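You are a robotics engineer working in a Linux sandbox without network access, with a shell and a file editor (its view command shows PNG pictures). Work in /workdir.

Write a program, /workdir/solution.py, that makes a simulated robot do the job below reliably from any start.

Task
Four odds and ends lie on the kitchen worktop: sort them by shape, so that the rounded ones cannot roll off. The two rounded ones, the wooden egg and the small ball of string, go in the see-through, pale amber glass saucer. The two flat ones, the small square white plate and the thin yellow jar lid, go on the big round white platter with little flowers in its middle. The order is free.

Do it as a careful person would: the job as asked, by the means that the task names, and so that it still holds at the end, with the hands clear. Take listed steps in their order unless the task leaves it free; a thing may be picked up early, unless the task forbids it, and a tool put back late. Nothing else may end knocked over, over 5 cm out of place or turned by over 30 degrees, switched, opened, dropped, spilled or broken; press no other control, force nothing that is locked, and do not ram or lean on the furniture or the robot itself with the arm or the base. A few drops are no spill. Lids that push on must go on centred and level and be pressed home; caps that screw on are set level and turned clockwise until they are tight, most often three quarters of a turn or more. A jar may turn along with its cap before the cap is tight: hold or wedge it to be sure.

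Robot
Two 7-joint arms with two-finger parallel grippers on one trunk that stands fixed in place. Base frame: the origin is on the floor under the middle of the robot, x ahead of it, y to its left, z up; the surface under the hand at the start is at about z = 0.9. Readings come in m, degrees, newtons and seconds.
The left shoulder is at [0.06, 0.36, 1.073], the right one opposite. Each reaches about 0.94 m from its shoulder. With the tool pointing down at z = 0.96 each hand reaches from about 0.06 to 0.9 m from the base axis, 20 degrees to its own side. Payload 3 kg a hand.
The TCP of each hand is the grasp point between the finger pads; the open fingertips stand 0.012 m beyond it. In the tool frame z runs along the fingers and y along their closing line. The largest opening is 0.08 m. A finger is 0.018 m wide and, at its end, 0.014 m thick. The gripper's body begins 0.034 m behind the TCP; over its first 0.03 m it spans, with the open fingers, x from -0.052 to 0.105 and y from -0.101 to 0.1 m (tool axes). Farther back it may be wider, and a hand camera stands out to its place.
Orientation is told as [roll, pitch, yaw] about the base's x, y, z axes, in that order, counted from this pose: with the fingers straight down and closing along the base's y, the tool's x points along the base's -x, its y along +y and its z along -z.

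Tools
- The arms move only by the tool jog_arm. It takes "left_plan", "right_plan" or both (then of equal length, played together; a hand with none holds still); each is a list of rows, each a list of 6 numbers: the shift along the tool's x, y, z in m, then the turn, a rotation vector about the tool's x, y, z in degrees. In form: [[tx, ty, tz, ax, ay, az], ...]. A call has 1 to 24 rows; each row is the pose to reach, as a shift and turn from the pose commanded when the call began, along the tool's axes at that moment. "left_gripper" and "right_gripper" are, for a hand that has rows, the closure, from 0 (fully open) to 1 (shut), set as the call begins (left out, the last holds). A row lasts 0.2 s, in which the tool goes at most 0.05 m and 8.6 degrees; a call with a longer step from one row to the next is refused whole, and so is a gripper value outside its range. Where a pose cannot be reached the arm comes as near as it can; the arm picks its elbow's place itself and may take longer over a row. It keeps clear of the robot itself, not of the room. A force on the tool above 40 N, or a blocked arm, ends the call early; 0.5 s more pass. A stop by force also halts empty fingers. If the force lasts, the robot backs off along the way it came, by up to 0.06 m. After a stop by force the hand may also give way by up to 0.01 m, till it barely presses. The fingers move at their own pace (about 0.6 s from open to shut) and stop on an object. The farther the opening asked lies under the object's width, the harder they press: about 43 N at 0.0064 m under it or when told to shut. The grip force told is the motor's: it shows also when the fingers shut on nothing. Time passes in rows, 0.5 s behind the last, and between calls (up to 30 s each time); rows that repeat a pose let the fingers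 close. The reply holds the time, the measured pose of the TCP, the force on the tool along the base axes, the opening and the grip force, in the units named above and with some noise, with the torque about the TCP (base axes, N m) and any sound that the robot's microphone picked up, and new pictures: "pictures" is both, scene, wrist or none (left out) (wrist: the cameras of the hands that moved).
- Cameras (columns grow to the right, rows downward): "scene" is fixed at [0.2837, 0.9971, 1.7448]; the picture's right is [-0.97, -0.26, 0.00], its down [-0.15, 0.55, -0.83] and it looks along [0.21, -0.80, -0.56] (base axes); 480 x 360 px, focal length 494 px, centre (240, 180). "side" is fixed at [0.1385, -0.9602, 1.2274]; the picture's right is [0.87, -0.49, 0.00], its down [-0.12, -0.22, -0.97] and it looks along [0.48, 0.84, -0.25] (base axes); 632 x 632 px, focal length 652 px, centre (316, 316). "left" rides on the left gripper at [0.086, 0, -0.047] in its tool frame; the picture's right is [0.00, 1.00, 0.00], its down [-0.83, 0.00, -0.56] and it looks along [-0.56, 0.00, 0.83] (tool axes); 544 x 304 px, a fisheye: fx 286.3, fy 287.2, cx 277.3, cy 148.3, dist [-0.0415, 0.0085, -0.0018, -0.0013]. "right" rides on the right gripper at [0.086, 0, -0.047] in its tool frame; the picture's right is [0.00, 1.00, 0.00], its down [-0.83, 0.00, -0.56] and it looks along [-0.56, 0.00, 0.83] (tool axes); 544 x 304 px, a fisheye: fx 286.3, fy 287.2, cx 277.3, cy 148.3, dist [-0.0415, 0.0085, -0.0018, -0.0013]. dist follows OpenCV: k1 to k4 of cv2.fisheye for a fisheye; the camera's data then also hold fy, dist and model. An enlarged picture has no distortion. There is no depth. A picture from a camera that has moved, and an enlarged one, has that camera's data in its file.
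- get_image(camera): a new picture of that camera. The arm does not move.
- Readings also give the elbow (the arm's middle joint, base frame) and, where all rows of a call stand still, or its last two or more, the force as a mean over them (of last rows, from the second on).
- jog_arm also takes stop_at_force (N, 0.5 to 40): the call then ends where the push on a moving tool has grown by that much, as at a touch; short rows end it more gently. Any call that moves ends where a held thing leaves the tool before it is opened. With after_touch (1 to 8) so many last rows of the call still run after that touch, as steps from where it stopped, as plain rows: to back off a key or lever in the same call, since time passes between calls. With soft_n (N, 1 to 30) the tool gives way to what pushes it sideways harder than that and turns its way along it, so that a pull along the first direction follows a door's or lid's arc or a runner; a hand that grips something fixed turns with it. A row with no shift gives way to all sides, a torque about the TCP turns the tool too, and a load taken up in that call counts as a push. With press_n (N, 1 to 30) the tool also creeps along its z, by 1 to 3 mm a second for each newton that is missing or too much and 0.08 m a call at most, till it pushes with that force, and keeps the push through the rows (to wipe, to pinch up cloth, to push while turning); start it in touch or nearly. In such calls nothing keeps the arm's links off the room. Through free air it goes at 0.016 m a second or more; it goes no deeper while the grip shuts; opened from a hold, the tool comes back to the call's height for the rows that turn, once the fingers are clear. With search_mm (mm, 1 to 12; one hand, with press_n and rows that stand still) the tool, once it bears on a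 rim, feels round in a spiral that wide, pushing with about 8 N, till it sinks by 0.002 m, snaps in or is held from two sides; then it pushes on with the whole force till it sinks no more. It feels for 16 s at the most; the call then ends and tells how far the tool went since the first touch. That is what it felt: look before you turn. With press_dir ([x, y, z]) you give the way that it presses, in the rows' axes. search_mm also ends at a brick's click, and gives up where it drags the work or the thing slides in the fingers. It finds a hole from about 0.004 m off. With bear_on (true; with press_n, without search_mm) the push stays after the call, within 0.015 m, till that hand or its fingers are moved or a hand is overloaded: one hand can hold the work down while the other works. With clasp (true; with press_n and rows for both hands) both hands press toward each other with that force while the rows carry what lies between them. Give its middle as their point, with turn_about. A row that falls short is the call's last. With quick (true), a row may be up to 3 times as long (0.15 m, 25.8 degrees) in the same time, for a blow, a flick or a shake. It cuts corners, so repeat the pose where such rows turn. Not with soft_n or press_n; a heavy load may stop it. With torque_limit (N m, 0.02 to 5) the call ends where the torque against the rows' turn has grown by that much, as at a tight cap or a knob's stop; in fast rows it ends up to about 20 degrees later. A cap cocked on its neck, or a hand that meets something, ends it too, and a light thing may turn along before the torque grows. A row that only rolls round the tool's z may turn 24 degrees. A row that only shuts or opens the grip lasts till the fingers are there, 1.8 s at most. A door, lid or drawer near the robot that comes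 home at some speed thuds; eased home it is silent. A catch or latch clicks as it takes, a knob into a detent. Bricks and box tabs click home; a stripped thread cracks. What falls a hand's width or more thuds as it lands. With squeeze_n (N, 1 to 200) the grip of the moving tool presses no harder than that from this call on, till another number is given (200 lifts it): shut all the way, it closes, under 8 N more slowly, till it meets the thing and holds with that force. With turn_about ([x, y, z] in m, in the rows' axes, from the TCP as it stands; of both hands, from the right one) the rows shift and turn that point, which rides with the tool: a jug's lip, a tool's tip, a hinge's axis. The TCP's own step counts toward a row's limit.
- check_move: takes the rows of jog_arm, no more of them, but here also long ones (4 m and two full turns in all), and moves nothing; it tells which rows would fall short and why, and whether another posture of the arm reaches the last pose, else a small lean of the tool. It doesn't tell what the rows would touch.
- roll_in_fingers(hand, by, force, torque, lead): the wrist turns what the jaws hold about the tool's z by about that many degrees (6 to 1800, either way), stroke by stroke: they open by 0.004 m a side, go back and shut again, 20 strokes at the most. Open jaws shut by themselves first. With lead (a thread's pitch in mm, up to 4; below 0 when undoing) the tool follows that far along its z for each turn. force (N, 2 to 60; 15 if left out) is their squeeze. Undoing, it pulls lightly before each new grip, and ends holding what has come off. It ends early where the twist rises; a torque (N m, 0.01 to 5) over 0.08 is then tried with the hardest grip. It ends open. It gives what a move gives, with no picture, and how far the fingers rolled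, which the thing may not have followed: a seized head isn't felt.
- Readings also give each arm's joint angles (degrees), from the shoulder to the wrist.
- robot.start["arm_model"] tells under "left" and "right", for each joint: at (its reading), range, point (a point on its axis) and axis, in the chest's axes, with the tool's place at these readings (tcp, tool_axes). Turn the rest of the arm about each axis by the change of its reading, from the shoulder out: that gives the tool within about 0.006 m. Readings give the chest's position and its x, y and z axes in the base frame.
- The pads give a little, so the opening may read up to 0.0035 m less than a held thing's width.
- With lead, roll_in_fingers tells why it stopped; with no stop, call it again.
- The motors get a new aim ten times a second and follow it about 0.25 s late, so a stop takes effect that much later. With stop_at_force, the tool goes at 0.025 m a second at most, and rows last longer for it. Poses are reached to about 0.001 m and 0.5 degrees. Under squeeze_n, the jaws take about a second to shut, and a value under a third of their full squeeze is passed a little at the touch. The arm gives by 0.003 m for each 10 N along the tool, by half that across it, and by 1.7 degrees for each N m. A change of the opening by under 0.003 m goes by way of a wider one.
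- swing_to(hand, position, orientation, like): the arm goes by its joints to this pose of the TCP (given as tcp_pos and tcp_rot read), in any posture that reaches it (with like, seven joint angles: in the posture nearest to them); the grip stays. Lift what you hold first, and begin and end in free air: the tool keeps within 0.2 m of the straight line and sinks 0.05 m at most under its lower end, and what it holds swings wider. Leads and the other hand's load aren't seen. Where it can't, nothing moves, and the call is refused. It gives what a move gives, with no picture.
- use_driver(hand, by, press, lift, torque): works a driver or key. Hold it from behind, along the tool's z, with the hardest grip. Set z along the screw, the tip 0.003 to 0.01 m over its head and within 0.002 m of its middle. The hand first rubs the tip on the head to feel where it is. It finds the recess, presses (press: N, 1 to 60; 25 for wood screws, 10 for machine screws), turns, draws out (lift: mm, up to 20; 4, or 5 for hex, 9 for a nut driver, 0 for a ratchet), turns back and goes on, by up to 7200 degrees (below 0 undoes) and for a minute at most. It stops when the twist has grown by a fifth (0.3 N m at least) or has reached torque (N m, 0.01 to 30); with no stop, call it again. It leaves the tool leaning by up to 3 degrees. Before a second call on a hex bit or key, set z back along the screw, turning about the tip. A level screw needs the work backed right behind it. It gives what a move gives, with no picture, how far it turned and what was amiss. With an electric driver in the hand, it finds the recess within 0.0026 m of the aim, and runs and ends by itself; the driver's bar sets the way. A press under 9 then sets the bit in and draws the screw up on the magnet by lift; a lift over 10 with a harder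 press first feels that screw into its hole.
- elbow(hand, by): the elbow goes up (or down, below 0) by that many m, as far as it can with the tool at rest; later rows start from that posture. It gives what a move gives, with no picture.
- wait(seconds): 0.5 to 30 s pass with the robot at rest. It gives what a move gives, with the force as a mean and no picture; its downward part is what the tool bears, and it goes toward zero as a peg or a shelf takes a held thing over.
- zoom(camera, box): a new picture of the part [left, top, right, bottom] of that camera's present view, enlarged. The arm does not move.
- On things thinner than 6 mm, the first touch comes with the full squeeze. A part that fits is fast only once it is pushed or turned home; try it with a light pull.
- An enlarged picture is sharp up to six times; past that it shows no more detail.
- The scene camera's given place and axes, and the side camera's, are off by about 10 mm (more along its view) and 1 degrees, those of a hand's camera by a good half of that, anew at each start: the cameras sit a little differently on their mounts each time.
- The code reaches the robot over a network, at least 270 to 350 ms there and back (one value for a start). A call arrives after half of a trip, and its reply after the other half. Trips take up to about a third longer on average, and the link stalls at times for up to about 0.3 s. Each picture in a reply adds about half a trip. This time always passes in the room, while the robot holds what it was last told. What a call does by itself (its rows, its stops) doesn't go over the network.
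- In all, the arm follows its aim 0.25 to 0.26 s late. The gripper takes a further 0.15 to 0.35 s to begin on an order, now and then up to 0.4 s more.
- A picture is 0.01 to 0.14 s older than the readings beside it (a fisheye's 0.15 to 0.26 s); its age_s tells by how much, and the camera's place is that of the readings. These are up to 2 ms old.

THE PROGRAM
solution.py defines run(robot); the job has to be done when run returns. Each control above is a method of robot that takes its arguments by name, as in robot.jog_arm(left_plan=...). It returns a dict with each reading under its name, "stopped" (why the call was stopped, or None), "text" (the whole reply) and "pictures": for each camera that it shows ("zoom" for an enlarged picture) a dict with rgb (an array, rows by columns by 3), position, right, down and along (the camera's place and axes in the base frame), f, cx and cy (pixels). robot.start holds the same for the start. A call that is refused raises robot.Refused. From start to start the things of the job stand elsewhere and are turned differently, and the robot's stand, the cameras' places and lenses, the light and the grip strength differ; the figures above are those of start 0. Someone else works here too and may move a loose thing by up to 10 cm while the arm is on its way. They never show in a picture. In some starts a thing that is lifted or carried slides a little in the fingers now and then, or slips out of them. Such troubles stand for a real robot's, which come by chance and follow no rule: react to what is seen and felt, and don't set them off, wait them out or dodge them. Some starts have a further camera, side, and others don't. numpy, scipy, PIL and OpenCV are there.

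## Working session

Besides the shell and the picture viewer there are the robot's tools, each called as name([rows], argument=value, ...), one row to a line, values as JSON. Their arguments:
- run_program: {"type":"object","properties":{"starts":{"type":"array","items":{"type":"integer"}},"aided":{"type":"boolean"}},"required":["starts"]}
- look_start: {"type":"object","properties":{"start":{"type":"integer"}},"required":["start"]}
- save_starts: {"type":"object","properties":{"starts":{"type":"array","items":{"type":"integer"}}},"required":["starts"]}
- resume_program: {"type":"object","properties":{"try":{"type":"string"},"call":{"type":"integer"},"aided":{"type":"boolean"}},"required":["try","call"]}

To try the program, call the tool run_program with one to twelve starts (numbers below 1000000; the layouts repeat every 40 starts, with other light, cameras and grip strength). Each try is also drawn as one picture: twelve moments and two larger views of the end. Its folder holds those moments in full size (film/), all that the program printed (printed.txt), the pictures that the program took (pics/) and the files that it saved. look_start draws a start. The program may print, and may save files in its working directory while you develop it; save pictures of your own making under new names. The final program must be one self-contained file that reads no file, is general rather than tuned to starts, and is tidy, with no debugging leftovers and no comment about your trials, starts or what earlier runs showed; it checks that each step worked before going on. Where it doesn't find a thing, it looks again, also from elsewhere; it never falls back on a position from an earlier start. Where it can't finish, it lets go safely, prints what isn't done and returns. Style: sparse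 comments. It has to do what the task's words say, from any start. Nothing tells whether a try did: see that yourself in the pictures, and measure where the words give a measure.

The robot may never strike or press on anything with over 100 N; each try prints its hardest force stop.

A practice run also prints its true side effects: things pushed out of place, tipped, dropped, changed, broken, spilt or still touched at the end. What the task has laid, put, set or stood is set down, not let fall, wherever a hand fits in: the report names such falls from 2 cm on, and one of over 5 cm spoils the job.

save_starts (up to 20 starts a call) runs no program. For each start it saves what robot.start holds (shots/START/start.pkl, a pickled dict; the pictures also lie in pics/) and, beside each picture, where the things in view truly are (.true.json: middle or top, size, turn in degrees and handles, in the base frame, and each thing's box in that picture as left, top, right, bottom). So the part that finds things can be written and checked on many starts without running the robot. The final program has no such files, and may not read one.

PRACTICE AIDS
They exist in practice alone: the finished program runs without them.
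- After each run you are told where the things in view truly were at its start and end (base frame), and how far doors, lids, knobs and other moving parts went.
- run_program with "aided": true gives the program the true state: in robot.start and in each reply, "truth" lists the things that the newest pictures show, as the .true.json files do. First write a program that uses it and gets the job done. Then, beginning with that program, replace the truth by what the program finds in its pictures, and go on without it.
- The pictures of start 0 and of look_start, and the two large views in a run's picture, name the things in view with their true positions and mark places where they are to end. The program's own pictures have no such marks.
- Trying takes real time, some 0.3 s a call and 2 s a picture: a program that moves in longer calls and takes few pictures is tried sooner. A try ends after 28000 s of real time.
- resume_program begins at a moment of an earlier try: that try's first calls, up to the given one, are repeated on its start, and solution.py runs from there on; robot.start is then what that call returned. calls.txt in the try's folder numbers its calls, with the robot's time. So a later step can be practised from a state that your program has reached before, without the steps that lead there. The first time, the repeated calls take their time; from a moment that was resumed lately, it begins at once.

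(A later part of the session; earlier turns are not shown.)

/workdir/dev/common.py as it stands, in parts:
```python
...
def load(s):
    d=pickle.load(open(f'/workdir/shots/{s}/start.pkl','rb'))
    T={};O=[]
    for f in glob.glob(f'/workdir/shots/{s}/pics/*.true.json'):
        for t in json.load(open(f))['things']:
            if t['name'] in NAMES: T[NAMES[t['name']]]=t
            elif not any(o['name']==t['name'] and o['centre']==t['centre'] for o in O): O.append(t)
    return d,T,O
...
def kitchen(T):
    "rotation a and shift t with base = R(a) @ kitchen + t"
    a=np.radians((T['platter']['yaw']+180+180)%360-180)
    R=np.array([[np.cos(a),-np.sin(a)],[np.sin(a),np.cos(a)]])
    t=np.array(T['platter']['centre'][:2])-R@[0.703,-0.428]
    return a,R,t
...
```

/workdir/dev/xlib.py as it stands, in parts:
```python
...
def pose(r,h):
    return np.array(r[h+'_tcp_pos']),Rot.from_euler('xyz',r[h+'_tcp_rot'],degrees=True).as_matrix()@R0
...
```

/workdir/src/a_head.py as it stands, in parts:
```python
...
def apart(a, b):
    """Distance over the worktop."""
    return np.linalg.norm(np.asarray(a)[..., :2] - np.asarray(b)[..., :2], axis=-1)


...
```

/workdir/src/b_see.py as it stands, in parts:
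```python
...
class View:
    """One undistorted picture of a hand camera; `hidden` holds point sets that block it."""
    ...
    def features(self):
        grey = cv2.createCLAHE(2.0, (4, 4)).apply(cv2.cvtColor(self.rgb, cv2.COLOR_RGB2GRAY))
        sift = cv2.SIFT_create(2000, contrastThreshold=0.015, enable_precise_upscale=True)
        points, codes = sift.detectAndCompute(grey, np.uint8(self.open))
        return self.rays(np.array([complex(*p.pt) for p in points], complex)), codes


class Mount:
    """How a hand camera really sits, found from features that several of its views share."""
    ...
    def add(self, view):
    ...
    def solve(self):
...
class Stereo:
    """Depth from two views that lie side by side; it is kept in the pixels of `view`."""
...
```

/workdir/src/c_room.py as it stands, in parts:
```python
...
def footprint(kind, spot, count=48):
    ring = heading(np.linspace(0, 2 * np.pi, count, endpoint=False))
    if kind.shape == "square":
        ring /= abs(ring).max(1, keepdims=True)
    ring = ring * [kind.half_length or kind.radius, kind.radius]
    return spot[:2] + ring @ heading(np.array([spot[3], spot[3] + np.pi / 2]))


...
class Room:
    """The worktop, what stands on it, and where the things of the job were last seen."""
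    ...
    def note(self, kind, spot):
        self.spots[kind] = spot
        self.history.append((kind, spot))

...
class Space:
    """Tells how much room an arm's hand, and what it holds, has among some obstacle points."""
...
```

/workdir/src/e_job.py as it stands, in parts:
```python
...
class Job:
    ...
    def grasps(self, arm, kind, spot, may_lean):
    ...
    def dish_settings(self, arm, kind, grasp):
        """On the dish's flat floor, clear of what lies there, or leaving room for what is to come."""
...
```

```bash
cd /workdir && ls runs runs/007_start0 | head -40; cut -c1-220 runs/007_start0/trace.txt | head -150
```

```text
runs:
003_start0
004_start0
005_start0
005_start1
005_start39
006_start0
007_start0

runs/007_start0:
calls.txt
film
film.png
log.pkl
pics
printed.txt
solution.py
trace.txt
   #2 t2.0 l n4 [0.5598, 0.2241, 1.1968] [0.0, 0.0, 0.0] gap 0.08 0.1   
   #5 t6.2 r n4 [0.5361, -0.4467, 1.1876] [0.0, 0.0, 0.0] gap 0.0798 0.0   
   #8 t10.7 r n9 [0.3591, -0.3909, 1.1711] [0.0, 0.0, 0.0] gap 0.0798 0.1   
   #10 t14.0 l n11 [0.3619, 0.0828, 1.1839] [0.2, -10.0, -38.0] gap 0.08 0.0   
   #12 t16.3 l n5 [0.4053, 0.1377, 1.1837] [0.0, -10.0, -38.1] gap 0.08 0.0   
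   #15 t21.8 l n10 [0.4667, 0.2963, 1.1867] [0.0, 5.1, -4.0] gap 0.08 0.1   
   #17 t24.0 l n5 [0.4717, 0.3666, 1.1882] [0.0, 5.0, -4.0] gap 0.08 0.0   
   #20 t28.7 l n6 [0.3601, 0.3911, 1.1731] [0.1, 0.1, 0.0] gap 0.08 0.1   
   #22 t32.0 r n11 [0.4056, -0.1357, 1.1776] [-0.2, -9.8, 38.2] gap 0.0798 0.0   
   #24 t34.2 r n5 [0.3623, -0.0811, 1.1782] [0.1, -10.0, 38.0] gap 0.0798 0.0   
   #27 t39.8 r n13 [0.4723, -0.3663, 1.1777] [-0.1, 5.0, 4.0] gap 0.0798 0.0   
   #29 t42.0 r n5 [0.4653, -0.2961, 1.1783] [-0.1, 5.0, 4.0] gap 0.0798 0.0   
  detect platter v[0, 2, 4, 6, 8, 10] 0.75 [0.7, -0.427] tint [0.23, -0.04, -0.08] err [-3.0, 0.7] 1.2s
  detect glass saucer v[0, 2, 4, 6, 8, 10] 0.77 [0.606, -0.022] | 0.40 [0.601, -0.048] | 0.20 [0.445, -0.659] tint [-0.24, 0.04, 0.08] err [0.5, -0.8] 0.8s
  detect square plate v[0, 2, 4, 6, 8, 10] 0.75 [0.601, -0.209] | 0.46 [0.412, -0.67] | -0.21 [0.745, 0.446] tint [0.24, -0.07, -0.1] err [1.0, 0.7] 9.0s
  detect yellow lid v[0, 2, 4, 6, 8, 10] 0.80 [0.575, 0.298] | 0.15 [0.643, 0.573] | -5.46 [0.988, -0.219] tint [-0.13, 0.4, 0.01] err [-0.3, -1.2] 1.1s
  detect ball of string v[0, 2, 4, 6, 8, 10] 0.53 [0.908, -0.317] | 0.31 [1.025, -0.424] | 0.25 [0.623, 0.566] tint [0.1, 0.1, -0.01] err [-2.8, -0.0] 2.4s
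  detect wooden egg v[0, 2, 4, 6, 8, 10] 0.68 [0.78, -0.189] | 0.48 [0.649, 0.439] | 0.43 [0.646, 0.41] tint [-0.02, 0.06, 0.12] err [-0.0, 0.2] 8.3s
inspect platter
   #32 t69.9 r n9 [0.5782, -0.4402, 1.0975] [-0.1, -12.1, -5.8] gap 0.0798 0.0   
   #34 t71.9 r n4 [0.5832, -0.3915, 1.0969] [-0.2, -12.1, -5.8] gap 0.0798 0.0   
  detect platter v[12, 13] 0.84 [0.701, -0.43] | 0.30 [0.678, -0.44] tint [0.27, -0.03, -0.09] err [-1.6, -2.3] 0.5s
  detect square plate v[12, 13] 0.27 [0.759, -0.518] | 0.25 [0.611, -0.516] | 0.24 [0.798, -0.502] tint [0.09, 0.01, -0.02] err [159.2, -308.3] 1.1s
  detect yellow lid v[12, 13] -0.15 [0.818, -0.44] | -0.16 [0.815, -0.459] | -0.18 [0.809, -0.392] tint [0.05, 0.0, -0.01] err [242.7, -739.3] 0.3s
transfer square plate level 0.8979 l[-6.3, -5.2, 1.4] r[-0.9, -1.1, -1.0]
   #37 t78.8 r n8 [0.5689, -0.2449, 1.0469] [0.0, -0.1, 15.4] gap 0.0798 0.1   
   #39 t80.9 r n4 [0.555, -0.1959, 1.0482] [0.0, -0.1, 15.4] gap 0.0798 0.0   
  detect square plate v[14, 15] 0.79 [0.6, -0.212] | 0.51 [0.45, -0.271] | 0.49 [0.45, -0.219] tint [0.19, -0.08, -0.09] err [0.3, -1.8] 2.5s
   #41 t91.5 r n3 [0.5551, -0.1961, 1.0483] [0.0, -0.1, 15.4] gap 0.0257 0.1 {'right_gripper': 0.675}  
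   #43 t93.8 r n6 [0.6006, -0.1642, 0.9709] [-0.1, -0.2, 0.6] gap 0.0257 0.2   
pick right square plate [0.5998, -0.1643, 0.9168, 0.573, 0.0, 0.0] gap 0.026 clear 0.024
  detect square plate v[16]  tint   0.1s
SETBACK the square plate is no longer where it was
let_go 
inspect platter
   #46 t98.2 r n13 [0.6575, -0.4495, 1.0479] [0.2, -0.1, -6.0] gap 0.0257 0.2   
   #48 t100.3 r n4 [0.665, -0.3994, 1.0493] [0.0, -0.1, -6.1] gap 0.0257 0.1   
  detect platter v[17, 18] 0.91 [0.703, -0.43] | 0.16 [0.689, -0.541] tint [0.24, -0.05, -0.08] err [-0.2, -2.3] 0.5s
  detect square plate v[17, 18] 0.28 [0.673, -0.528] | 0.26 [0.751, -0.522] | 0.25 [0.774, -0.357] tint [0.0, -0.01, 0.0] err [16.6, -345.9] 1.6s
  detect yellow lid v[17, 18] -0.17 [0.686, -0.54] | -0.19 [0.761, -0.526] | -0.20 [0.777, -0.346] tint [0.07, -0.0, -0.01] err [110.6, -838.8] 0.3s
transfer square plate level 0.8983 l[-6.3, -5.2, 1.4] r[-0.9, -1.3, -1.5]
   #51 t109.3 r n15 [0.5976, -0.2577, 1.0484] [0.0, 0.0, 55.2] gap 0.0257 0.0   
   #53 t111.3 r n4 [0.5562, -0.2309, 1.0483] [0.0, 0.0, 55.2] gap 0.0257 0.1   
  detect square plate v[19, 20] 0.78 [0.657, -0.18] | 0.75 [0.658, -0.192] | 0.48 [0.486, -0.338] tint [0.23, -0.08, -0.1] err [1.3, 1.8] 2.7s
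   #56 t120.0 r n11 [0.6257, -0.2156, 1.0477] [0.1, 0.1, 16.7] gap 0.0257 0.1   
   #58 t122.1 r n4 [0.6132, -0.1681, 1.0494] [0.0, 0.1, 16.8] gap 0.0257 0.0   
  detect square plate v[21, 22] 0.79 [0.657, -0.181] | 0.39 [0.676, -0.181] | 0.37 [0.657, -0.164] tint [0.2, -0.07, -0.09] err [1.0, 0.8] 0.7s
   #60 t127.9 r n3 [0.6132, -0.1681, 1.0494] [0.1, 0.1, 16.8] gap 0.0257 0.1 {'right_gripper': 0.675}  
   #62 t130.2 r n6 [0.6569, -0.2302, 0.9735] [0.2, 0.1, -0.1] gap 0.0257 0.0   
pick right square plate [0.657, -0.2287, 0.9173, 0.0, 0.0, 0.0] gap 0.026 clear 0.017
  detect square plate v[23] 0.73 [0.657, -0.18] tint [0.2, -0.07, -0.09] err [1.0, 1.8] 0.1s
   #64 t132.9 r n6 [0.6564, -0.2259, 0.9321] [0.2, 0.1, -0.1] gap 0.0257 0.1   
   #65 t134.3 r n3 [0.6582, -0.2283, 0.9324] [0.2, 0.1, -0.1] gap 0.0257 0.1   
   #66 t135.7 r n3 [0.657, -0.2286, 0.9346] [0.2, 0.1, -0.1] gap 0.0257 0.1   
   #67 t137.1 r n3 [0.6567, -0.227, 0.9331] [0.2, 0.1, -0.1] gap 0.0257 0.0   
   #68 t139.2 r n7 [0.657, -0.227, 0.9173] [0.2, 0.1, -0.1] gap 0.0257 0.1 {'stop_at_force': 3.5} stopped in row 7 (right hand): TOUCH 
   #69 t140.6 r n3 [0.6571, -0.2271, 0.9182] [0.2, 0.1, -0.1] gap 0.0257 0.1   
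   #70 t143.4 r n3 [0.6571, -0.227, 0.9183] [0.1, 0.1, -0.1] gap 0.0044 26.5 {'right_gripper': 1.0}  
   #71 t145.5 r n6 [0.6566, -0.2271, 0.9563] [0.1, 0.1, -0.1] gap 0.0044 26.8   
   #73 t151.4 r n18 [0.699, -0.4368, 0.9571] [-0.1, 0.0, -30.2] gap 0.0044 26.5   
  detect platter v[24] 0.77 [0.702, -0.428] | 0.51 [0.67, -0.432] | 0.49 [0.652, -0.437] tint [0.4, -0.01, -0.16] err [-1.1, 0.0] 0.2s
set_down [0.6987, -0.4376, 0.9243, -30.0, 0.0, 0.0] spot [0.722, -0.397, 0.905, -0.524] clear 0.025
   #75 t155.1 r n11 [0.6987, -0.4376, 0.9242] [-0.1, 0.0, -30.2] gap 0.0044 27.0 {'stop_at_force': 3.5} stopped in row 11 (right hand): TOUCH 
   #76 t156.7 r n3 [0.6987, -0.4376, 0.9243] [-0.1, 0.0, -30.2] gap 0.0261 0.0 {'right_gripper': 0.675}  
   #77 t159.1 r n8 [0.6977, -0.4381, 0.9783] [-0.1, 0.0, -30.2] gap 0.0261 0.1   
inspect platter
   #79 t161.7 r n7 [0.6611, -0.4515, 1.0473] [0.2, 0.1, -6.0] gap 0.0261 0.1   
   #81 t163.8 r n4 [0.6655, -0.4024, 1.0469] [0.2, 0.1, -6.1] gap 0.0261 0.1   
  detect platter v[25, 26] 0.91 [0.703, -0.43] | 0.21 [0.642, -0.578] | 0.12 [0.613, -0.57] tint [0.21, -0.05, -0.08] err [0.3, -1.5] 0.4s
  detect square plate v[25, 26] 0.79 [0.722, -0.396] | 0.39 [0.806, -0.443] | 0.38 [0.802, -0.454] tint [0.03, -0.02, -0.02] err [0.3, -0.0] 1.7s
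  detect yellow lid v[25, 26] -0.04 [0.819, -0.424] | -0.07 [0.816, -0.413] | -0.13 [0.767, -0.333] tint [0.06, 0.01, -0.01] err [244.0, -723.2] 0.3s
transfer yellow lid level 0.8987 l[-6.3, -5.2, 1.4] r[0.1, -0.8, -1.5]
SETBACK the right arm has no clear way back
inspect platter
   #84 t171.3 r n5 [0.6207, -0.4464, 1.0459] [0.2, 0.0, -6.1] gap 0.0261 0.1   
   #86 t173.4 r n4 [0.6274, -0.3973, 1.0465] [0.2, 0.1, -6.1] gap 0.0261 0.1   
  detect platter v[27, 28] 0.89 [0.703, -0.43] | 0.33 [0.68, -0.438] | 0.28 [0.679, -0.329] tint [0.24, -0.04, -0.1] err [0.3, -1.8] 0.4s
  detect square plate v[27, 28] 0.77 [0.723, -0.396] | 0.35 [0.804, -0.448] | 0.33 [0.813, -0.432] tint [0.04, -0.02, -0.02] err [1.2, -0.3] 1.6s
  detect yellow lid v[27, 28] -0.07 [0.815, -0.42] | -0.08 [0.765, -0.333] | -0.11 [0.718, -0.406] tint [0.0, 0.0, 0.0] err [240.0, -719.2] 0.3s
transfer yellow lid level 0.8987 l[-6.3, -5.2, 1.4] r[0.1, -0.8, -1.5]
   #89 t181.8 r n12 [0.3594, -0.3899, 1.1726] [0.0, -0.1, -0.3] gap 0.0261 0.0   
   #91 t185.0 l n11 [0.5558, 0.2562, 1.0486] [0.3, 0.0, 32.9] gap 0.08 0.0   
   #93 t187.1 l n4 [0.5258, 0.2981, 1.0481] [0.2, -0.1, 32.9] gap 0.08 0.0   
  detect yellow lid v[29, 30] 0.87 [0.575, 0.299] | 0.09 [0.654, 0.439] | -0.02 [0.563, 0.139] tint [-0.13, 0.42, 0.0] err [-0.3, 0.1] 0.6s
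   #95 t199.2 l n3 [0.5259, 0.298, 1.048] [0.3, -0.1, 32.9] gap 0.08 0.1 {'left_gripper': 0.0}  
   #97 t202.6 l n11 [0.5753, 0.3005, 0.9683] [0.2, 0.0, -6.7] gap 0.08 0.1   
pick left yellow lid [0.5747, 0.2991, 0.9146, -6.7466, 0.0, -0.0] gap 0.080 clear 0.025
  detect yellow lid v[31] 0.80 [0.575, 0.3] tint [0.16, 0.42, -0.09] err [0.2, 0.6] 0.1s
   #99 t205.1 l n6 [0.5745, 0.2994, 0.9305] [0.2, 0.0, -6.7] gap 0.08 0.1   
   #100 t207.3 l n7 [0.5744, 0.2987, 0.9125] [0.1, 0.0, -6.7] gap 0.08 0.1 {'stop_at_force': 3.5} stopped in row 7 (left hand): TOUCH 
   #101 t208.7 l n3 [0.5741, 0.2985, 0.9135] [0.2, 0.0, -6.7] gap 0.08 0.1   
   #102 t210.5 l n3 [0.5741, 0.2985, 0.9134] [0.2, 0.0, -6.7] gap 0.0764 25.8 {'left_gripper': 1.0}  
   #103 t212.5 l n6 [0.5747, 0.299, 0.9528] [0.0, 0.3, -6.7] gap 0.0764 25.7   
   #105 t217.0 l n15 [0.6214, 0.142, 0.9518] [0.0, 0.1, -37.0] gap 0.0764 26.0   
set_down [0.621, 0.1421, 0.9134, -36.7466, 0.0, 0.0] spot [0.622, 0.143, 0.901, -0.524] clear 0.000
   #106 t220.3 l n12 [0.6203, 0.1426, 0.913] [0.1, 0.1, -37.0] gap 0.0764 26.0 {'stop_at_force': 3.5} stopped in row 12 (left hand): TOUCH 
   #107 t221.7 l n3 [0.6208, 0.1418, 0.9131] [0.1, 0.1, -37.0] gap 0.08 0.1 {'left_gripper': 0.0}  
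   #108 t224.1 l n8 [0.6204, 0.1436, 0.9683] [0.1, 0.1, -37.0] gap 0.08 0.1   
transfer yellow lid level 0.9006 l[-5.8, -3.7, -1.9] r[0.1, -0.8, -1.5]
   #110 t228.1 l n14 [0.5941, 0.106, 1.0501] [-0.1, 0.0, 18.6] gap 0.08 0.1   
   #112 t230.2 l n4 [0.5761, 0.1549, 1.0523] [-0.1, -0.1, 18.6] gap 0.08 0.0   
  detect yellow lid v[32, 33] 0.88 [0.62, 0.141] | 0.18 [0.608, -0.01] | 0.02 [0.595, 0.013] tint [-0.17, 0.44, 0.02] err [-0.8, -0.2] 0.5s
   #114 t262.0 l n3 [0.5761, 0.1547, 1.0523] [-0.1, 0.0, 18.6] gap 0.08 0.1 {'left_gripper': 0.0}  
   #116 t266.0 l n14 [0.6193, 0.1417, 0.9683] [-0.1, 0.3, -36.4] gap 0.08 0.1   
pick left yellow lid [0.6202, 0.1408, 0.9143, -36.3664, 0.0, -0.0] gap 0.080 clear 0.025
  detect yellow lid v[34] 0.73 [0.619, 0.141] tint [-0.15, 0.45, 0.01] err [-1.6, 0.1] 0.1s
   #118 t268.6 l n6 [0.6208, 0.1413, 0.9318] [-0.1, 0.3, -36.4] gap 0.08 0.0   
   #119 t270.0 l n3 [0.6191, 0.1408, 0.931] [-0.1, 0.3, -36.4] gap 0.08 0.0   
   #120 t272.1 l n7 [0.618, 0.1402, 0.9124] [0.0, 0.2, -36.4] gap 0.0799 0.1 {'stop_at_force': 3.5} stopped in row 7 (left hand): the force on the tool passed its limit at 40 N (the readings are from after the stop) ['st
SETBACK the left arm did not get through: stopped in row 7 (left hand): the force on the tool passed its limit at 40 N (the readings are from after the stop); the commanded pose is now the measured one
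let_go 
   #121 t273.5 l n3 [0.618, 0.1403, 0.9124] [-0.1, 0.3, -36.4] gap 0.08 0.1 {'left_gripper': 0.0}  ['stops so far: 1, the hardest at 40 N']
   #122 t275.9 l n8 [0.62, 0.141, 0.9677] [-0.1, 0.3, -36.4] gap 0.08 0.0   ['stops so far: 1, the hardest at 40 N']
inspect glass saucer
   #124 t278.9 l n9 [0.5581, -0.0202, 1.0509] [0.0, 0.1, -35.2] gap 0.08 0.2   ['stops so far: 1, the hardest at 40 N']
   #126 t281.0 l n4 [0.5872, 0.022, 1.0507] [0.0, 0.1, -35.2] gap 0.08 0.0   ['stops so far: 1, the hardest at 40 N']
  detect glass saucer v[35, 36] 0.77 [0.606, -0.021] | 0.41 [0.602, -0.033] | 0.29 [0.621, -0.04] tint [-0.18, 0.06, 0.07] err [-0.4, -0.1] 0.4s
  detect ball of string v[35, 36] 0.31 [0.589, 0.006] | 0.27 [0.575, -0.029] | 0.22 [0.579, -0.001] tint [0.12, 0.03, -0.04] err [-322.2, 322.9] 0.4s
  detect wooden egg v[35, 36] 0.25 [0.577, 0.001] | 0.17 [0.557, 0.016] | 0.17 [0.625, -0.057] tint [0.11, 0.03, -0.04] err [-203.2, 189.7] 0.6s
transfer ball of string level 0.9006 l[-5.6, -3.9, -1.7] r[0.1, -0.8, -1.5]
   #129 t290.7 l n18 [0.361, 0.39, 1.1736] [-0.1, 0.1, -0.1] gap 0.08 0.0   ['stops so far: 1, the hardest at 40 N']
   #131 t296.2 r n16 [0.7353, -0.3129, 1.021] [-0.1, 0.2, 5.7] gap 0.0261 0.0   ['stops so far: 1, the hardest at 40 N']
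   #133 t298.2 r n4 [0.7311, -0.2634, 1.0206] [-0.1, 0.1, 5.7] gap 0.0261 0.0   ['stops so far: 1, the hardest at 40 N']
  detect ball of string v[37, 38] 0.51 [0.907, -0.317] | 0.27 [0.799, -0.408] | 0.26 [0.713, -0.361] tint [0.17, 0.07, -0.04] err [-3.8, -0.0] 0.9s
   #136 t304.8 r n8 [0.8685, -0.3456, 1.021] [0.1, -12.1, 2.8] gap 0.0261 0.0   ['stops so far: 1, the hardest at 40 N']
   #138 t306.9 r n4 [0.868, -0.297, 1.0212] [0.1, -12.2, 2.8] gap 0.0261 0.1   ['stops so far: 1, the hardest at 40 N']
  detect ball of string v[39, 40] 0.73 [0.909, -0.318] | 0.26 [0.941, -0.311] | 0.21 [0.891, -0.353] tint [0.02, 0.08, 0.0] err [-2.1, -1.0] 0.8s
SETBACK there is no way to take the ball of string
inspect glass saucer
   #141 t322.5 r n15 [0.5877, -0.0644, 1.0493] [-0.3, 0.0, 31.5] gap 0.0261 0.1   ['stops so far: 1, the hardest at 40 N']
   #143 t324.6 r n4 [0.5604, -0.021, 1.0494] [-0.3, 0.0, 31.4] gap 0.0261 0.2   ['stops so far: 1, the hardest at 40 N']
  detect glass saucer v[41, 42] 0.75 [0.607, -0.022] | 0.40 [0.599, -0.039] | 0.37 [0.444, -0.071] tint [-0.39, 0.01, 0.09] err [1.1, -0.8] 0.3s
  detect ball of string v[41, 42] 0.20 [0.639, -0.04] | 0.18 [0.552, -0.048] | 0.16 [0.603, -0.081] tint [0.14, 0.01, -0.02] err [-272.1, 276.9] 0.2s
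  detect wooden egg v[41, 42] 0.23 [0.647, -0.051] | 0.20 [0.651, -0.031] | 0.18 [0.632, -0.012] tint [-0.1, 0.01, 0.04] err [-132.6, 138.5] 0.6s
transfer ball of string level 0.9005 l[-5.6, -3.9, -1.7] r[0.1, -0.7, -1.5]
   #146 t333.4 r n18 [0.8698, -0.3473, 1.0218] [-0.2, -11.9, 2.8] gap 0.0261 0.0   ['stops so far: 1, the hardest at 40 N']
   #148 t335.5 r n4 [0.8679, -0.2954, 1.0209] [-0.2, -12.0, 2.8] gap 0.0261 0.2   ['stops so far: 1, the hardest at 40 N']
  detect ball of string v[43, 44] 0.72 [0.909, -0.318] | 0.21 [1.026, -0.435] | 0.08 [0.796, -0.224] tint [0.03, 0.08, 0.01] err [-1.5, -0.7] 0.5s
SETBACK there is no way to take the ball of string
inspect glass saucer
   #151 t349.8 r n15 [0.5873, -0.0648, 1.0492] [-0.1, -0.1, 31.5] gap 0.0261 0.1   ['stops so far: 1, the hardest at 40 N']
   #153 t351.9 r n4 [0.5623, -0.022, 1.051] [-0.1, 0.0, 31.5] gap 0.0261 0.1   ['stops so far: 1, the hardest at 40 N']
  detect glass saucer v[45, 46] 0.75 [0.607, -0.022] | 0.39 [0.452, -0.072] | 0.39 [0.598, -0.039] tint [-0.4, 0.01, 0.1] err [1.1, -0.8] 0.4s
  detect ball of string v[45, 46] 0.16 [0.609, -0.08] | 0.16 [0.639, -0.039] | 0.16 [0.55, -0.01] tint [-0.07, -0.0, 0.02] err [-301.9, 237.2] 0.2s
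  detect wooden egg v[45, 46] 0.26 [0.648, -0.051] | 0.19 [0.628, -0.011] | 0.18 [0.622, -0.076] tint [-0.08, 0.01, 0.04] err [-132.1, 138.2] 0.4s
transfer wooden egg level 0.9004 l[-5.6, -3.9, -1.7] r[0.0, -0.7, -1.5]
   #156 t359.6 r n12 [0.7476, -0.225, 1.0189] [-0.1, -0.1, 13.2] gap 0.0261 0.0   ['stops so far: 1, the hardest at 40 N']
   #158 t361.6 r n4 [0.7366, -0.175, 1.0197] [-0.1, -0.1, 13.2] gap 0.0261 0.1   ['stops so far: 1, the hardest at 40 N']
  detect wooden egg v[47, 48] 0.77 [0.78, -0.19] | 0.55 [0.934, -0.209] | 0.44 [0.928, -0.243] tint [-0.12, 0.08, 0.11] err [-0.0, -0.8] 2.2s
   #160 t372.6 r n3 [0.7366, -0.1751, 1.0197] [-0.1, -0.1, 13.2] gap 0.061 0.1 {'right_gripper': 0.23750000000000004}  ['stops so far: 1, the hardest at 40 N']
```

```bash
cd /workdir && cat dev/common.py; head -20 runs/007_start0/calls.txt | cut -c1-200; nproc; free -g
```

```text
import pickle, json, glob, numpy as np
NAMES={'darning egg':'egg','amber glass saucer':'saucer','small ball of kitchen string':'ball','pulp tray':'tray','floral cake platter':'platter','spare jar lid':'lid'}
def load(s):
    d=pickle.load(open(f'/workdir/shots/{s}/start.pkl','rb'))
    T={};O=[]
    for f in glob.glob(f'/workdir/shots/{s}/pics/*.true.json'):
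        for t in json.load(open(f))['things']:
            if t['name'] in NAMES: T[NAMES[t['name']]]=t
            elif not any(o['name']==t['name'] and o['centre']==t['centre'] for o in O): O.append(t)
    return d,T,O
import cv2
def kitchen(T):
    "rotation a and shift t with base = R(a) @ kitchen + t"
    a=np.radians((T['platter']['yaw']+180+180)%360-180)
    R=np.array([[np.cos(a),-np.sin(a)],[np.sin(a),np.cos(a)]])
    t=np.array(T['platter']['centre'][:2])-R@[0.703,-0.428]
    return a,R,t
def project(p,X):
    d=np.asarray(X)-p['position']
    x,y,z=d@p['right'],d@p['down'],d@p['along']
    if p.get('model')=='fisheye':
        r=np.hypot(x,y)+1e-12; th=np.arctan2(r,z); k=p['dist']
        s=th*(1+k[0]*th**2+k[1]*th**4+k[2]*th**6+k[3]*th**8)/r
        s=np.where(th<1.3,s,1e4)
        return np.stack([p['cx']+p['f']*x*s,p['cy']+p['fy']*y*s],-1)
    z=np.where(z>0,z,1e-6)
    return np.stack([p['cx']+p['f']*x/z,p['cy']+p.get('fy',p['f'])*y/z],-1)
def top(p,z,xr,yr,res,R=np.eye(2),t=np.zeros(2)):
    xs=np.arange(xr[1],xr[0],-res); ys=np.arange(yr[1],yr[0],-res)
    X,Y=np.meshgrid(xs,ys,indexing='ij')
    P=np.stack([X,Y],-1)@R.T+t
    uv=project(p,np.dstack([P,np.full(X.shape,z)])).astype(np.float32)
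    return cv2.remap(p['rgb'],uv[...,0],uv[...,1],cv2.INTER_LINEAR)
1 0.2 s zoom
2 2.0 s jog_arm
3 2.3 s zoom
4 4.4 s zoom
5 6.2 s jog_arm
6 6.4 s zoom
7 8.1 s check_move
8 10.7 s jog_arm
9 11.0 s check_move
10 14.0 s jog_arm
11 14.3 s zoom
12 16.3 s jog_arm
13 16.6 s zoom
14 19.0 s check_move
15 21.8 s jog_arm
16 22.0 s zoom
17 24.0 s jog_arm
18 24.3 s zoom
19 26.7 s check_move
20 28.7 s jog_arm
2
               total        used        free      shared  buff/cache   available
Mem:               3           0           3           0           0           3
Swap:              0           0           0
```

```bash
cd /workdir && cat > dev/offline.py <<'EOF'
import sys,pickle,time,glob,types
sys.path.insert(0,'/workdir/dev')
import numpy as np
from common import load,kitchen
def module():
    m=types.ModuleType('sol'); sys.modules['sol']=m
    exec(compile(''.join(open(f).read() for f in sorted(glob.glob('/workdir/src/*.py'))),'sol','exec'),m.__dict__)
    return m
S=module()
KIND=dict(egg=S.EGG,ball=S.BALL,lid=S.LID,tray=S.PLATE,saucer=S.SAUCER,platter=S.PLATTER)
class Fake:
    class Refused(Exception): pass
    def __init__(s,start): s.start=start
    def check_move(s,**k): return dict(text='every row is in reach')
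def job(start,cloud='/workdir/runs/007_start0/log.pkl'):
    d,T,O=load(start)
    a,R,t=kitchen(T)
    J=S.Job(Fake(d))
    c=pickle.load(open(cloud,'rb'))['clutter'].astype(float)
    c[:,:2]=c[:,:2]@R.T+t
    J.room.raised=c
    g=np.mgrid[0.52:1.13:0.004,-0.8:0.8:0.004].reshape(2,-1).T
    J.room.points=np.c_[g@R.T+t,np.full(len(g),0.9)]
    for k in ('platter','saucer','tray','lid','ball','egg'):
        J.room.note(KIND[k],np.r_[T[k]['centre'][:2],0.9,np.radians(T[k]['yaw'])])
    return J,T
EOF
cat > /tmp/a.py <<'EOF'
import sys; sys.path.insert(0,'/workdir/dev')
from offline import *
import cv2
J,T=job(0)
print(T['egg'],T['tray'])
c=J.room.raised
img=np.full((750,1700,3),255,np.uint8)
o=np.argsort(c[:,2])
for p in c[o]:
    col=cv2.applyColorMap(np.uint8([[np.clip((p[2]-0.9)/0.25*255,0,255)]]),cv2.COLORMAP_JET)[0,0].tolist()
    cv2.circle(img,(int((0.85-p[1])*1000),int((1.2-p[0])*1000)),2,col,-1)
for k,s in J.room.spots.items():
    f=S.footprint(k,s); cv2.polylines(img,[np.int32(np.c_[(0.85-f[:,1])*1000,(1.2-f[:,0])*1000])],True,(0,0,0),1)
cv2.imwrite('/workdir/view/clut7.png',img)
print(len(c))
J.room.note(S.PLATE,np.array([0.722,-0.396,0.906,-0.524]))
J.room.note(S.LID,np.array([0.62,0.141,0.9,0]))
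arm=J.arms[1]
t=time.time()
gs=list(J.grasps(arm,S.LID,J.room.spots[S.LID],False)); print(len(gs),time.time()-t)
for g in gs[:3]:
    t=time.time(); print(g.pose.round(3), next(J.dish_settings(arm,S.LID,g),None),time.time()-t)
EOF
python3 /tmp/a.py
```

```text
{'name': 'darning egg', 'centre': [0.78, -0.189, 0.92], 'size': [0.042, 0.06, 0.04], 'yaw': 176.0, 'tilt': 0, 'foot_top_z': [0.9, 0.94], 'box': [84, 178, 110, 201]} {'name': 'pulp tray', 'centre': [0.6, -0.21, 0.905], 'size': [0.1, 0.1, 0.01], 'yaw': -180.0, 'tilt': 0, 'foot_top_z': [0.9, 0.91], 'box': [30, 64, 92, 129]}
31497
1 0.1576225757598877
[  0.62    0.141   0.914 -18.188   0.     -0.   ] (array([ 0.655     , -0.428     ,  0.92      , 11.81209538,  0.        ,
        0.        ]), array([ 0.655     , -0.428     ,  0.906     ,  0.52359878])) 9.462783575057983
```

View /workdir/view/clut7.png

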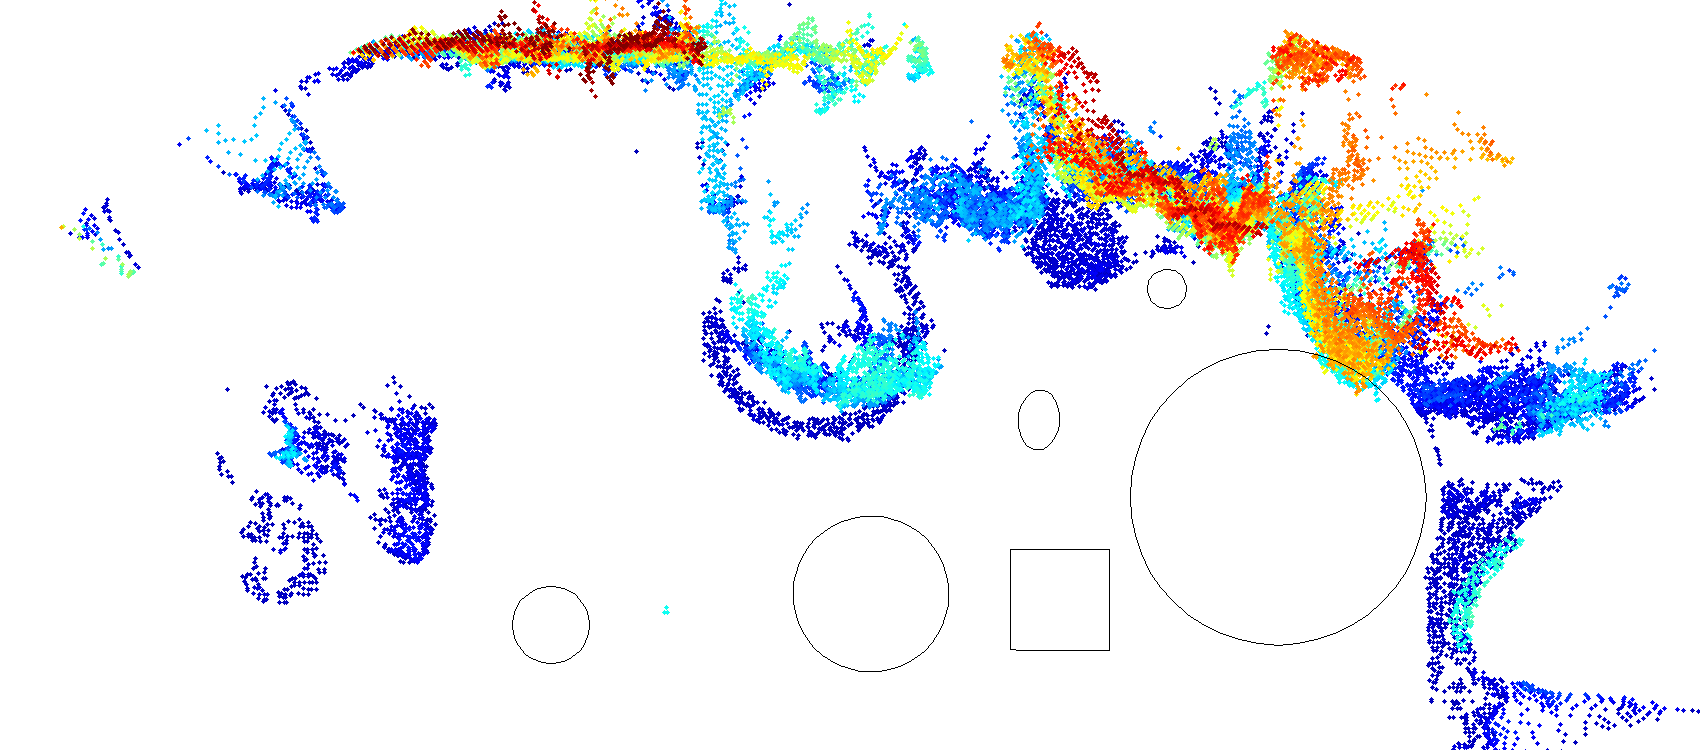

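```bash
cd /workdir && cat >> dev/offline.py <<'EOF'
import cv2
def views(run,mounts=None):
    "rebuild the logged views with fresh mounts"
    L=pickle.load(open(f'/workdir/runs/{run}/log.pkl','rb'))
    M=mounts or {h:S.Mount() for h in S.HANDS}
    V=[]
    for i,v in enumerate(L['views']):
        rgb=cv2.imdecode(v['png'],1); a=v['axes']
        w=S.View(dict(rgb=rgb,f=v['f'],cx=v['middle'].real+.5,cy=v['middle'].imag+.5,right=a[:,0],down=a[:,1],along=a[:,2],position=v['origin']),M[v['hand']],[])
        w.open=np.unpackbits(v['open'])[:w.open.size].reshape(w.open.shape)>0
        w.hand,w.truth,w.id,w.call=v['hand'],v['truth'],i,v['call']
        V.append(w)
    return L,V,M
def pairs(V):
    i=0
    while i+1<len(V):
        if V[i].f>200 and V[i+1].f>200: yield V[i],V[i+1]; i+=2
        else: i+=1
def plot(c,spots,name,extra=None):
    img=np.full((750,1700,3),255,np.uint8)
    c=c[np.argsort(c[:,2])]
    cols=cv2.applyColorMap(np.uint8(np.clip((c[:,2:]-0.9)/0.25*255,0,255)),cv2.COLORMAP_JET)[:,0].tolist()
    for p,col in zip(c,cols): cv2.circle(img,(int((0.85-p[1])*1000),int((1.2-p[0])*1000)),2,col,-1)
    for k,s in spots.items():
        f=S.footprint(k,s); cv2.polylines(img,[np.int32(np.c_[(0.85-f[:,1])*1000,(1.2-f[:,0])*1000])],True,(0,0,0),1)
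    cv2.imwrite(name,cv2.resize(img,None,fx=.7,fy=.7,interpolation=cv2.INTER_AREA))
EOF
cat > /tmp/b.py <<'EOF'
import sys; sys.path.insert(0,'/workdir/dev')
from offline import *
d,T,O=load(0)
for o in O: print(o['name'],o['centre'],o['size'],o['yaw'])
L,V,M=views('007_start0')
room=S.Room()
P=[]
for a,b in list(pairs(V))[:20]:
    t0=time.process_time(); a.features,b.features
    t1=time.process_time(); a.mount.add(a); a.mount.add(b)
    t2=time.process_time(); a.mount.solve()
    t3=time.process_time(); st=S.Stereo(a,b)
    t4=time.process_time(); room.add(st,np.array([[0,0,5.]]))
    t5=time.process_time()
    print(a.id,a.hand,len(a.features[0]),len(a.mount.pairs),np.round(np.diff([t0,t1,t2,t3,t4,t5]),2),(a.mount.shift*1000).round(1),S.Rotation.from_matrix(a.mount.turn).as_rotvec(degrees=True).round(2),len(room.raised),(np.linalg.norm(st.points-[0.59,0.185,0.99],axis=1)<0.03).sum(),round(room.level,4))
EOF
python3 /tmp/b.py
```

```text
upturned steel saucepan [0.52, -0.663, 0.962] [0.304, 0.168, 0.097] 156.0
honey dipper [0.869, -0.555, 1.087] [0.1, 0.028, 0.033] -140.0
cheese cube [0.66, 0.44, 0.919] [0.034, 0.03, 0.028] 162.0
murex shell [0.858, 0.016, 0.963] [0.202, 0.11, 0.109] -118.0Traceback (most recent call last):
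  File "/tmp/b.py", line 4, in <module>
    for o in O: print(o['name'],o['centre'],o['size'],o['yaw'])
                                            ~^^^^^^^^
KeyError: 'size'
```

```bash
cd /workdir && sed -i "s/print(o\['name'\],o\['centre'\],o\['size'\],o\['yaw'\])/print(o['name'],o.get('centre'),o.get('size'),o.get('yaw'))/" /tmp/b.py && python3 /tmp/b.py
```

```text
upturned steel saucepan [0.52, -0.663, 0.962] [0.304, 0.168, 0.097] 156.0
honey dipper [0.869, -0.555, 1.087] [0.1, 0.028, 0.033] -140.0
cheese cube [0.66, 0.44, 0.919] [0.034, 0.03, 0.028] 162.0
murex shell [0.858, 0.016, 0.963] [0.202, 0.11, 0.109] -118.0
dishwasher programme dial [0.539, -0.429, 0.782] None None
cheese cube [0.71, 0.44, 0.919] [0.034, 0.03, 0.028] -171.0
washing machine temperature dial [0.539, 0.139, 0.774] None None
washing machine spin dial [0.539, 0.214, 0.774] None None
small cheese board [0.71, 0.44, 0.904] [0.08, 0.17, 0.008] -90.0
pottery dove [0.9, -0.62, 1.118] [0.197, 0.1, 0.095] -138.0
0 left 1762 650 [0.73 0.16 0.11 0.7  0.03] [-0. -0. -0.] [ 0.   -0.96 -0.55] 4519 0 0.9032
2 right 1465 368 [0.56 0.11 0.1  0.54 0.04] [-0.  0. -0.] [-0.    0.27 -0.59] 9541 0 0.903
4 left 1749 2024 [0.63 0.83 0.56 0.77 0.05] [-2.6  1.1 -8.1] [ 0.28 -0.9  -0.19] 13564 0 0.9091
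6 left 1620 4045 [0.61 1.39 0.77 0.87 0.04] [-6.3 -5.2  1.4] [ 0.48 -1.03 -0.1 ] 15889 0 0.8975
8 right 1688 1159 [0.57 0.67 0.23 0.81 0.06] [-0.  -1.3 -2.3] [ 0.26  0.17 -0.57] 19229 0 0.8971
10 right 1448 2658 [0.6  1.12 0.43 0.82 0.07] [ 0.  -1.9  0.6] [-0.21  0.22 -0.41] 21680 0 0.8974
12 right 1157 4239 [0.54 1.33 0.53 0.62 0.07] [-0.9 -1.1 -1. ] [-0.2   0.2  -0.39] 25245 0 0.8979
14 right 1220 6567 [0.52 1.74 0.9  0.88 0.11] [-0.9 -1.4 -1.2] [-0.16  0.19 -0.41] 26421 0 0.8981
17 right 786 8104 [0.48 1.1  0.93 0.64 0.08] [-0.9 -1.3 -1.5] [-0.14  0.18 -0.41] 26751 0 0.8983
19 right 1083 9863 [0.5  1.25 1.1  0.7  0.09] [-0.  -0.8 -1.5] [-0.13  0.17 -0.45] 27009 0 0.8985
21 right 1257 11752 [0.56 1.44 1.25 0.76 0.11] [ 0.1 -0.8 -1.5] [-0.13  0.18 -0.46] 27089 0 0.8986
25 right 740 12909 [0.49 0.86 1.4  0.7  0.11] [ 0.1 -0.8 -1.5] [-0.13  0.18 -0.46] 27549 0 0.8987
27 right 876 14950 [0.49 0.76 1.74 0.67 0.11] [ 0.1 -0.8 -1.5] [-0.13  0.19 -0.47] 27897 0 0.8987
29 left 1485 6338 [0.55 1.75 1.17 0.72 0.13] [-5.8 -3.7 -1.9] [ 0.32 -0.98 -0.01] 27378 0 0.9006
32 left 1690 9050 [0.64 2.5  1.41 0.71 0.09] [-5.9 -4.3 -1.3] [ 0.27 -0.96 -0.03] 27987 0 0.9003
35 left 1530 10357 [0.45 1.93 1.04 0.51 0.16] [-5.6 -3.9 -1.7] [ 0.3  -0.98 -0.02] 28139 0 0.9006
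37 right 893 16307 [0.42 0.87 1.96 0.53 0.13] [ 0.1 -0.7 -1.5] [-0.13  0.18 -0.47] 28233 0 0.9006
39 right 734 17109 [0.42 0.78 2.26 0.58 0.14] [ 0.1 -0.7 -1.5] [-0.13  0.18 -0.47] 28482 0 0.9005
41 right 1355 17801 [0.57 1.15 1.98 0.68 0.16] [ 0.1 -0.7 -1.5] [-0.13  0.18 -0.47] 28652 0 0.9005
43 right 764 18769 [0.42 0.74 2.42 0.79 0.19] [ 0.  -0.7 -1.5] [-0.13  0.18 -0.46] 28814 0 0.9005
```

```bash
cd /workdir && cat > /tmp/c.py <<'EOF'
import sys; sys.path.insert(0,'/workdir/dev')
from offline import *
L,V,M=views('007_start0')
c=L['raised']; print(c[S.apart(c,(0.6,0.17))<0.08])
for h in M: M[h].shift,M[h].turn=L['mounts'][h]
room=S.Room()
for a,b in list(pairs(V))[:19]:
    st=S.Stereo(a,b); room.add(st,np.array([[0,0,5.]]))
    r=room.raised
    print(a.id,r[S.apart(r,(0.6,0.17))<0.08].round(3).tolist()[:3])
    if a.id in(32,39):
        pickle.dump(dict(clutter=room.raised),open(f'/tmp/cl{a.id}.pkl','wb'))
EOF
python3 /tmp/c.py; grep -n "transfer yellow\|pick .* yellow\|check:" runs/007_start0/trace.txt | cut -c1-200 | head -50
```

```text
[[0.58809584 0.14312987 0.9145265 ]
 [0.5882844  0.14688285 0.9148976 ]
 [0.5887543  0.14745209 0.9157344 ]
 [0.5889346  0.1500902  0.9166327 ]
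 [0.587125   0.18283613 0.9972546 ]
 [0.58753145 0.18529376 0.99780405]
 [0.59261256 0.15462573 0.914689  ]
 [0.5911591  0.15198152 0.9176289 ]
 [0.59009045 0.155291   0.9146634 ]
 [0.5927614  0.15511397 0.91529983]
 [0.59255207 0.16220596 0.9147576 ]
 [0.59235334 0.18363492 0.9979657 ]
 [0.59638    0.11697861 0.9152836 ]
 [0.59656036 0.16274975 0.91521746]
 [0.59635097 0.16580583 0.9158621 ]
 [0.5962053  0.17141287 0.91493326]
 [0.6035603  0.14114594 0.91443306]
 [0.60101485 0.16360246 0.91563696]
 [0.6000253  0.16761109 0.9170623 ]
 [0.6040344  0.17212814 0.91493076]
 [0.6013731  0.17098615 0.915461  ]
 [0.6053032  0.1116879  0.9164074 ]
 [0.60777444 0.11845316 0.9170333 ]
 [0.6069946  0.12430656 0.9148338 ]
 [0.6176571  0.11281092 0.91465086]
 [0.61883616 0.16739824 0.9157519 ]
 [0.61633974 0.17530322 0.9152983 ]
 [0.6203627  0.16807935 0.91610247]
 [0.62025046 0.17074256 0.9147562 ]
 [0.62461644 0.17587644 0.9148436 ]
 [0.625091   0.17137498 0.91452163]
 [0.6282807  0.17164363 0.91512954]
 [0.632518   0.17135344 0.914875  ]
 [0.6337827  0.17101842 0.91528165]
 [0.6352633  0.1675052  0.915517  ]
 [0.6372958  0.17211765 0.91493607]
 [0.6375238  0.17319001 0.9170614 ]
 [0.64130765 0.17154929 0.9145517 ]
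 [0.64057714 0.17016277 0.91511077]]
0 []
2 []
4 []
6 []
8 []
10 []
12 []
14 []
17 []
19 []
21 []
25 []
27 []
29 []
32 [[0.597, 0.164, 0.916], [0.596, 0.166, 0.916], [0.603, 0.113, 0.916]]
35 [[0.59, 0.124, 0.916], [0.596, 0.117, 0.915], [0.597, 0.164, 0.916]]
37 [[0.59, 0.124, 0.916], [0.596, 0.117, 0.915], [0.597, 0.164, 0.916]]
39 [[0.59, 0.124, 0.916], [0.596, 0.117, 0.915], [0.597, 0.164, 0.916]]
41 [[0.59, 0.124, 0.916], [0.596, 0.117, 0.915], [0.603, 0.113, 0.916]]
72:transfer yellow lid level 0.8987 l[-6.3, -5.2, 1.4] r[0.1, -0.8, -1.5]
80:transfer yellow lid level 0.8987 l[-6.3, -5.2, 1.4] r[0.1, -0.8, -1.5]
87:pick left yellow lid [0.5747, 0.2991, 0.9146, -6.7466, 0.0, -0.0] gap 0.080 clear 0.025
99:transfer yellow lid level 0.9006 l[-5.8, -3.7, -1.9] r[0.1, -0.8, -1.5]
105:pick left yellow lid [0.6202, 0.1408, 0.9143, -36.3664, 0.0, -0.0] gap 0.080 clear 0.025
177:transfer yellow lid level 0.9004 l[-5.6, -3.9, -1.7] r[0.0, -0.8, -1.4]
184:pick left yellow lid [0.6192, 0.1394, 0.9143, -36.5315, 0.0, -0.0] gap 0.080 clear 0.022
196:transfer yellow lid level 0.9003 l[-5.5, -4.2, -1.6] r[0.0, -0.8, -1.4]
202:pick left yellow lid [0.6246, 0.1418, 0.9141, -36.1326, 0.0, -0.0] gap 0.080 clear 0.021
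214:transfer yellow lid level 0.9001 l[-5.7, -4.6, -1.1] r[0.0, -0.8, -1.4]
220:pick left yellow lid [0.6238, 0.1411, 0.9136, -51.2218, 0.0, -0.0] gap 0.080 clear 0.025
232:transfer yellow lid level 0.8996 l[-5.8, -5.1, -0.2] r[0.0, -0.8, -1.4]
238:pick left yellow lid [0.6223, 0.1402, 0.9137, -51.3485, 0.0, -0.0] gap 0.080 clear 0.025
251:transfer yellow lid level 0.8997 l[-5.8, -5.0, -0.4] r[0.0, -0.8, -1.4]
257:pick left yellow lid [0.6225, 0.1413, 0.9137, -36.2471, 0.0, -0.0] gap 0.080 clear 0.021
269:transfer yellow lid level 0.8997 l[-5.8, -5.0, -0.5] r[0.0, -0.8, -1.4]
275:pick left yellow lid [0.623, 0.1391, 0.9139, -51.4259, 0.0, -0.0] gap 0.080 clear 0.025
287:transfer yellow lid level 0.8999 l[-5.8, -4.8, -0.7] r[0.0, -0.8, -1.4]
293:pick left yellow lid [0.6225, 0.1413, 0.914, -36.2471, 0.0, -0.0] gap 0.080 clear 0.021
306:transfer yellow lid level 0.9000 l[-5.8, -4.7, -0.9] r[0.0, -0.8, -1.4]
312:pick left yellow lid [0.623, 0.1402, 0.9142, -51.3244, 0.0, -0.0] gap 0.080 clear 0.025
324:transfer yellow lid level 0.9002 l[-5.7, -4.5, -1.2] r[0.0, -0.8, -1.4]
330:pick left yellow lid [0.6034, 0.1615, 0.9143, -20.0698, 0.0, -0.0] gap 0.080 clear 0.025
342:transfer yellow lid level 0.9003 l[-5.7, -4.4, -1.3] r[0.0, -0.8, -1.4]
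348:pick left yellow lid [0.6032, 0.1611, 0.9143, -20.1121, 0.0, -0.0] gap 0.080 clear 0.025
360:transfer yellow lid level 0.9003 l[-5.7, -4.4, -1.4] r[0.0, -0.8, -1.4]
366:pick left yellow lid [0.6016, 0.1608, 0.9144, -20.1918, 0.0, -0.0] gap 0.080 clear 0.025
378:transfer yellow lid level 0.9004 l[-5.7, -4.3, -1.5] r[0.0, -0.8, -1.4]
386:pick right yellow lid [0.6016, 0.1618, 0.9177, 133.9307, 22.3256, 21.5074] gap 0.080 clear 0.006
```

```bash
cd /workdir && cat > /tmp/d.py <<'EOF'
import sys; sys.path.insert(0,'/workdir/dev')
from offline import *
J,T=job(0,'/tmp/cl32.pkl')
J.room.level=0.9006
J.room.note(S.PLATE,np.array([0.657,-0.181,0.898,0]))
J.room.note(S.PLATE,np.array([0.723,-0.396,0.9047,-0.524]))
J.room.note(S.PLATTER,np.array([0.703,-0.43,0.8987,-0.524]))
J.room.note(S.LID,np.array([0.62,0.141,0.9006,0]))
arm=J.arms[1]
gs=list(J.grasps(arm,S.LID,J.room.spots[S.LID],False)); print(len(gs),[g.pose[3].round() for g in gs])
c0=S.Space.clearance; LOG=[]
def c(self,p,g,load=None):
    r=c0(self,p,g,load); LOG.append((p.copy(),r)); return r
S.Space.clearance=c
for g in gs[:1]:
    t=time.time(); print(g.pose.round(3), next(J.dish_settings(arm,S.LID,g),None),time.time()-t)
print(len(LOG))
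for p,r in LOG[:60:3]: print(p.round(3),round(r,4))
EOF
python3 /tmp/d.py
```

```text
19 [np.float64(42.0), np.float64(27.0), np.float64(57.0), np.float64(72.0), np.float64(87.0), np.float64(102.0), np.float64(117.0), np.float64(-33.0), np.float64(12.0), np.float64(132.0), np.float64(-48.0), np.float64(-3.0), np.float64(147.0), np.float64(-18.0), np.float64(207.0), np.float64(222.0), np.float64(162.0), np.float64(177.0), np.float64(192.0)]
[ 0.62   0.141  0.915 41.812  0.     0.   ] None 6.626635313034058
1254
[ 0.674 -0.48   0.922 41.812  0.     0.   ] 0.0
[ 0.674 -0.48   0.922 26.812  0.     0.   ] 0.0
[ 0.674 -0.48   0.922 11.812  0.     0.   ] 0.0
[ 0.674 -0.48   0.922 -3.188  0.     0.   ] 0.0
[ 0.674 -0.48   0.922 56.812  0.     0.   ] 0.0
[ 0.652 -0.473  0.922 41.812  0.     0.   ] 0.0
[ 0.691 -0.496  0.922 41.812  0.     0.   ] 0.0
[ 0.669 -0.488  0.922 41.812  0.     0.   ] 0.0
[ 0.652 -0.473  0.922 26.812  0.     0.   ] 0.0
[ 0.691 -0.496  0.922 26.812  0.     0.   ] 0.0
[ 0.669 -0.488  0.922 26.812  0.     0.   ] 0.0
[  0.674  -0.48    0.922 -18.188   0.      0.   ] 0.0
[ 0.652 -0.473  0.922 11.812  0.     0.   ] 0.0
[ 0.691 -0.496  0.922 11.812  0.     0.   ] 0.0
[ 0.669 -0.488  0.922 11.812  0.     0.   ] 0.0
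[ 0.674 -0.48   0.922 71.812  0.     0.   ] 0.0
[ 0.659 -0.467  0.922 41.812  0.     0.   ] 0.0
[ 0.652 -0.473  0.922 -3.188  0.     0.   ] 0.0
[ 0.652 -0.473  0.922 56.812  0.     0.   ] 0.0
[ 0.691 -0.496  0.922 56.812  0.     0.   ] 0.0
```

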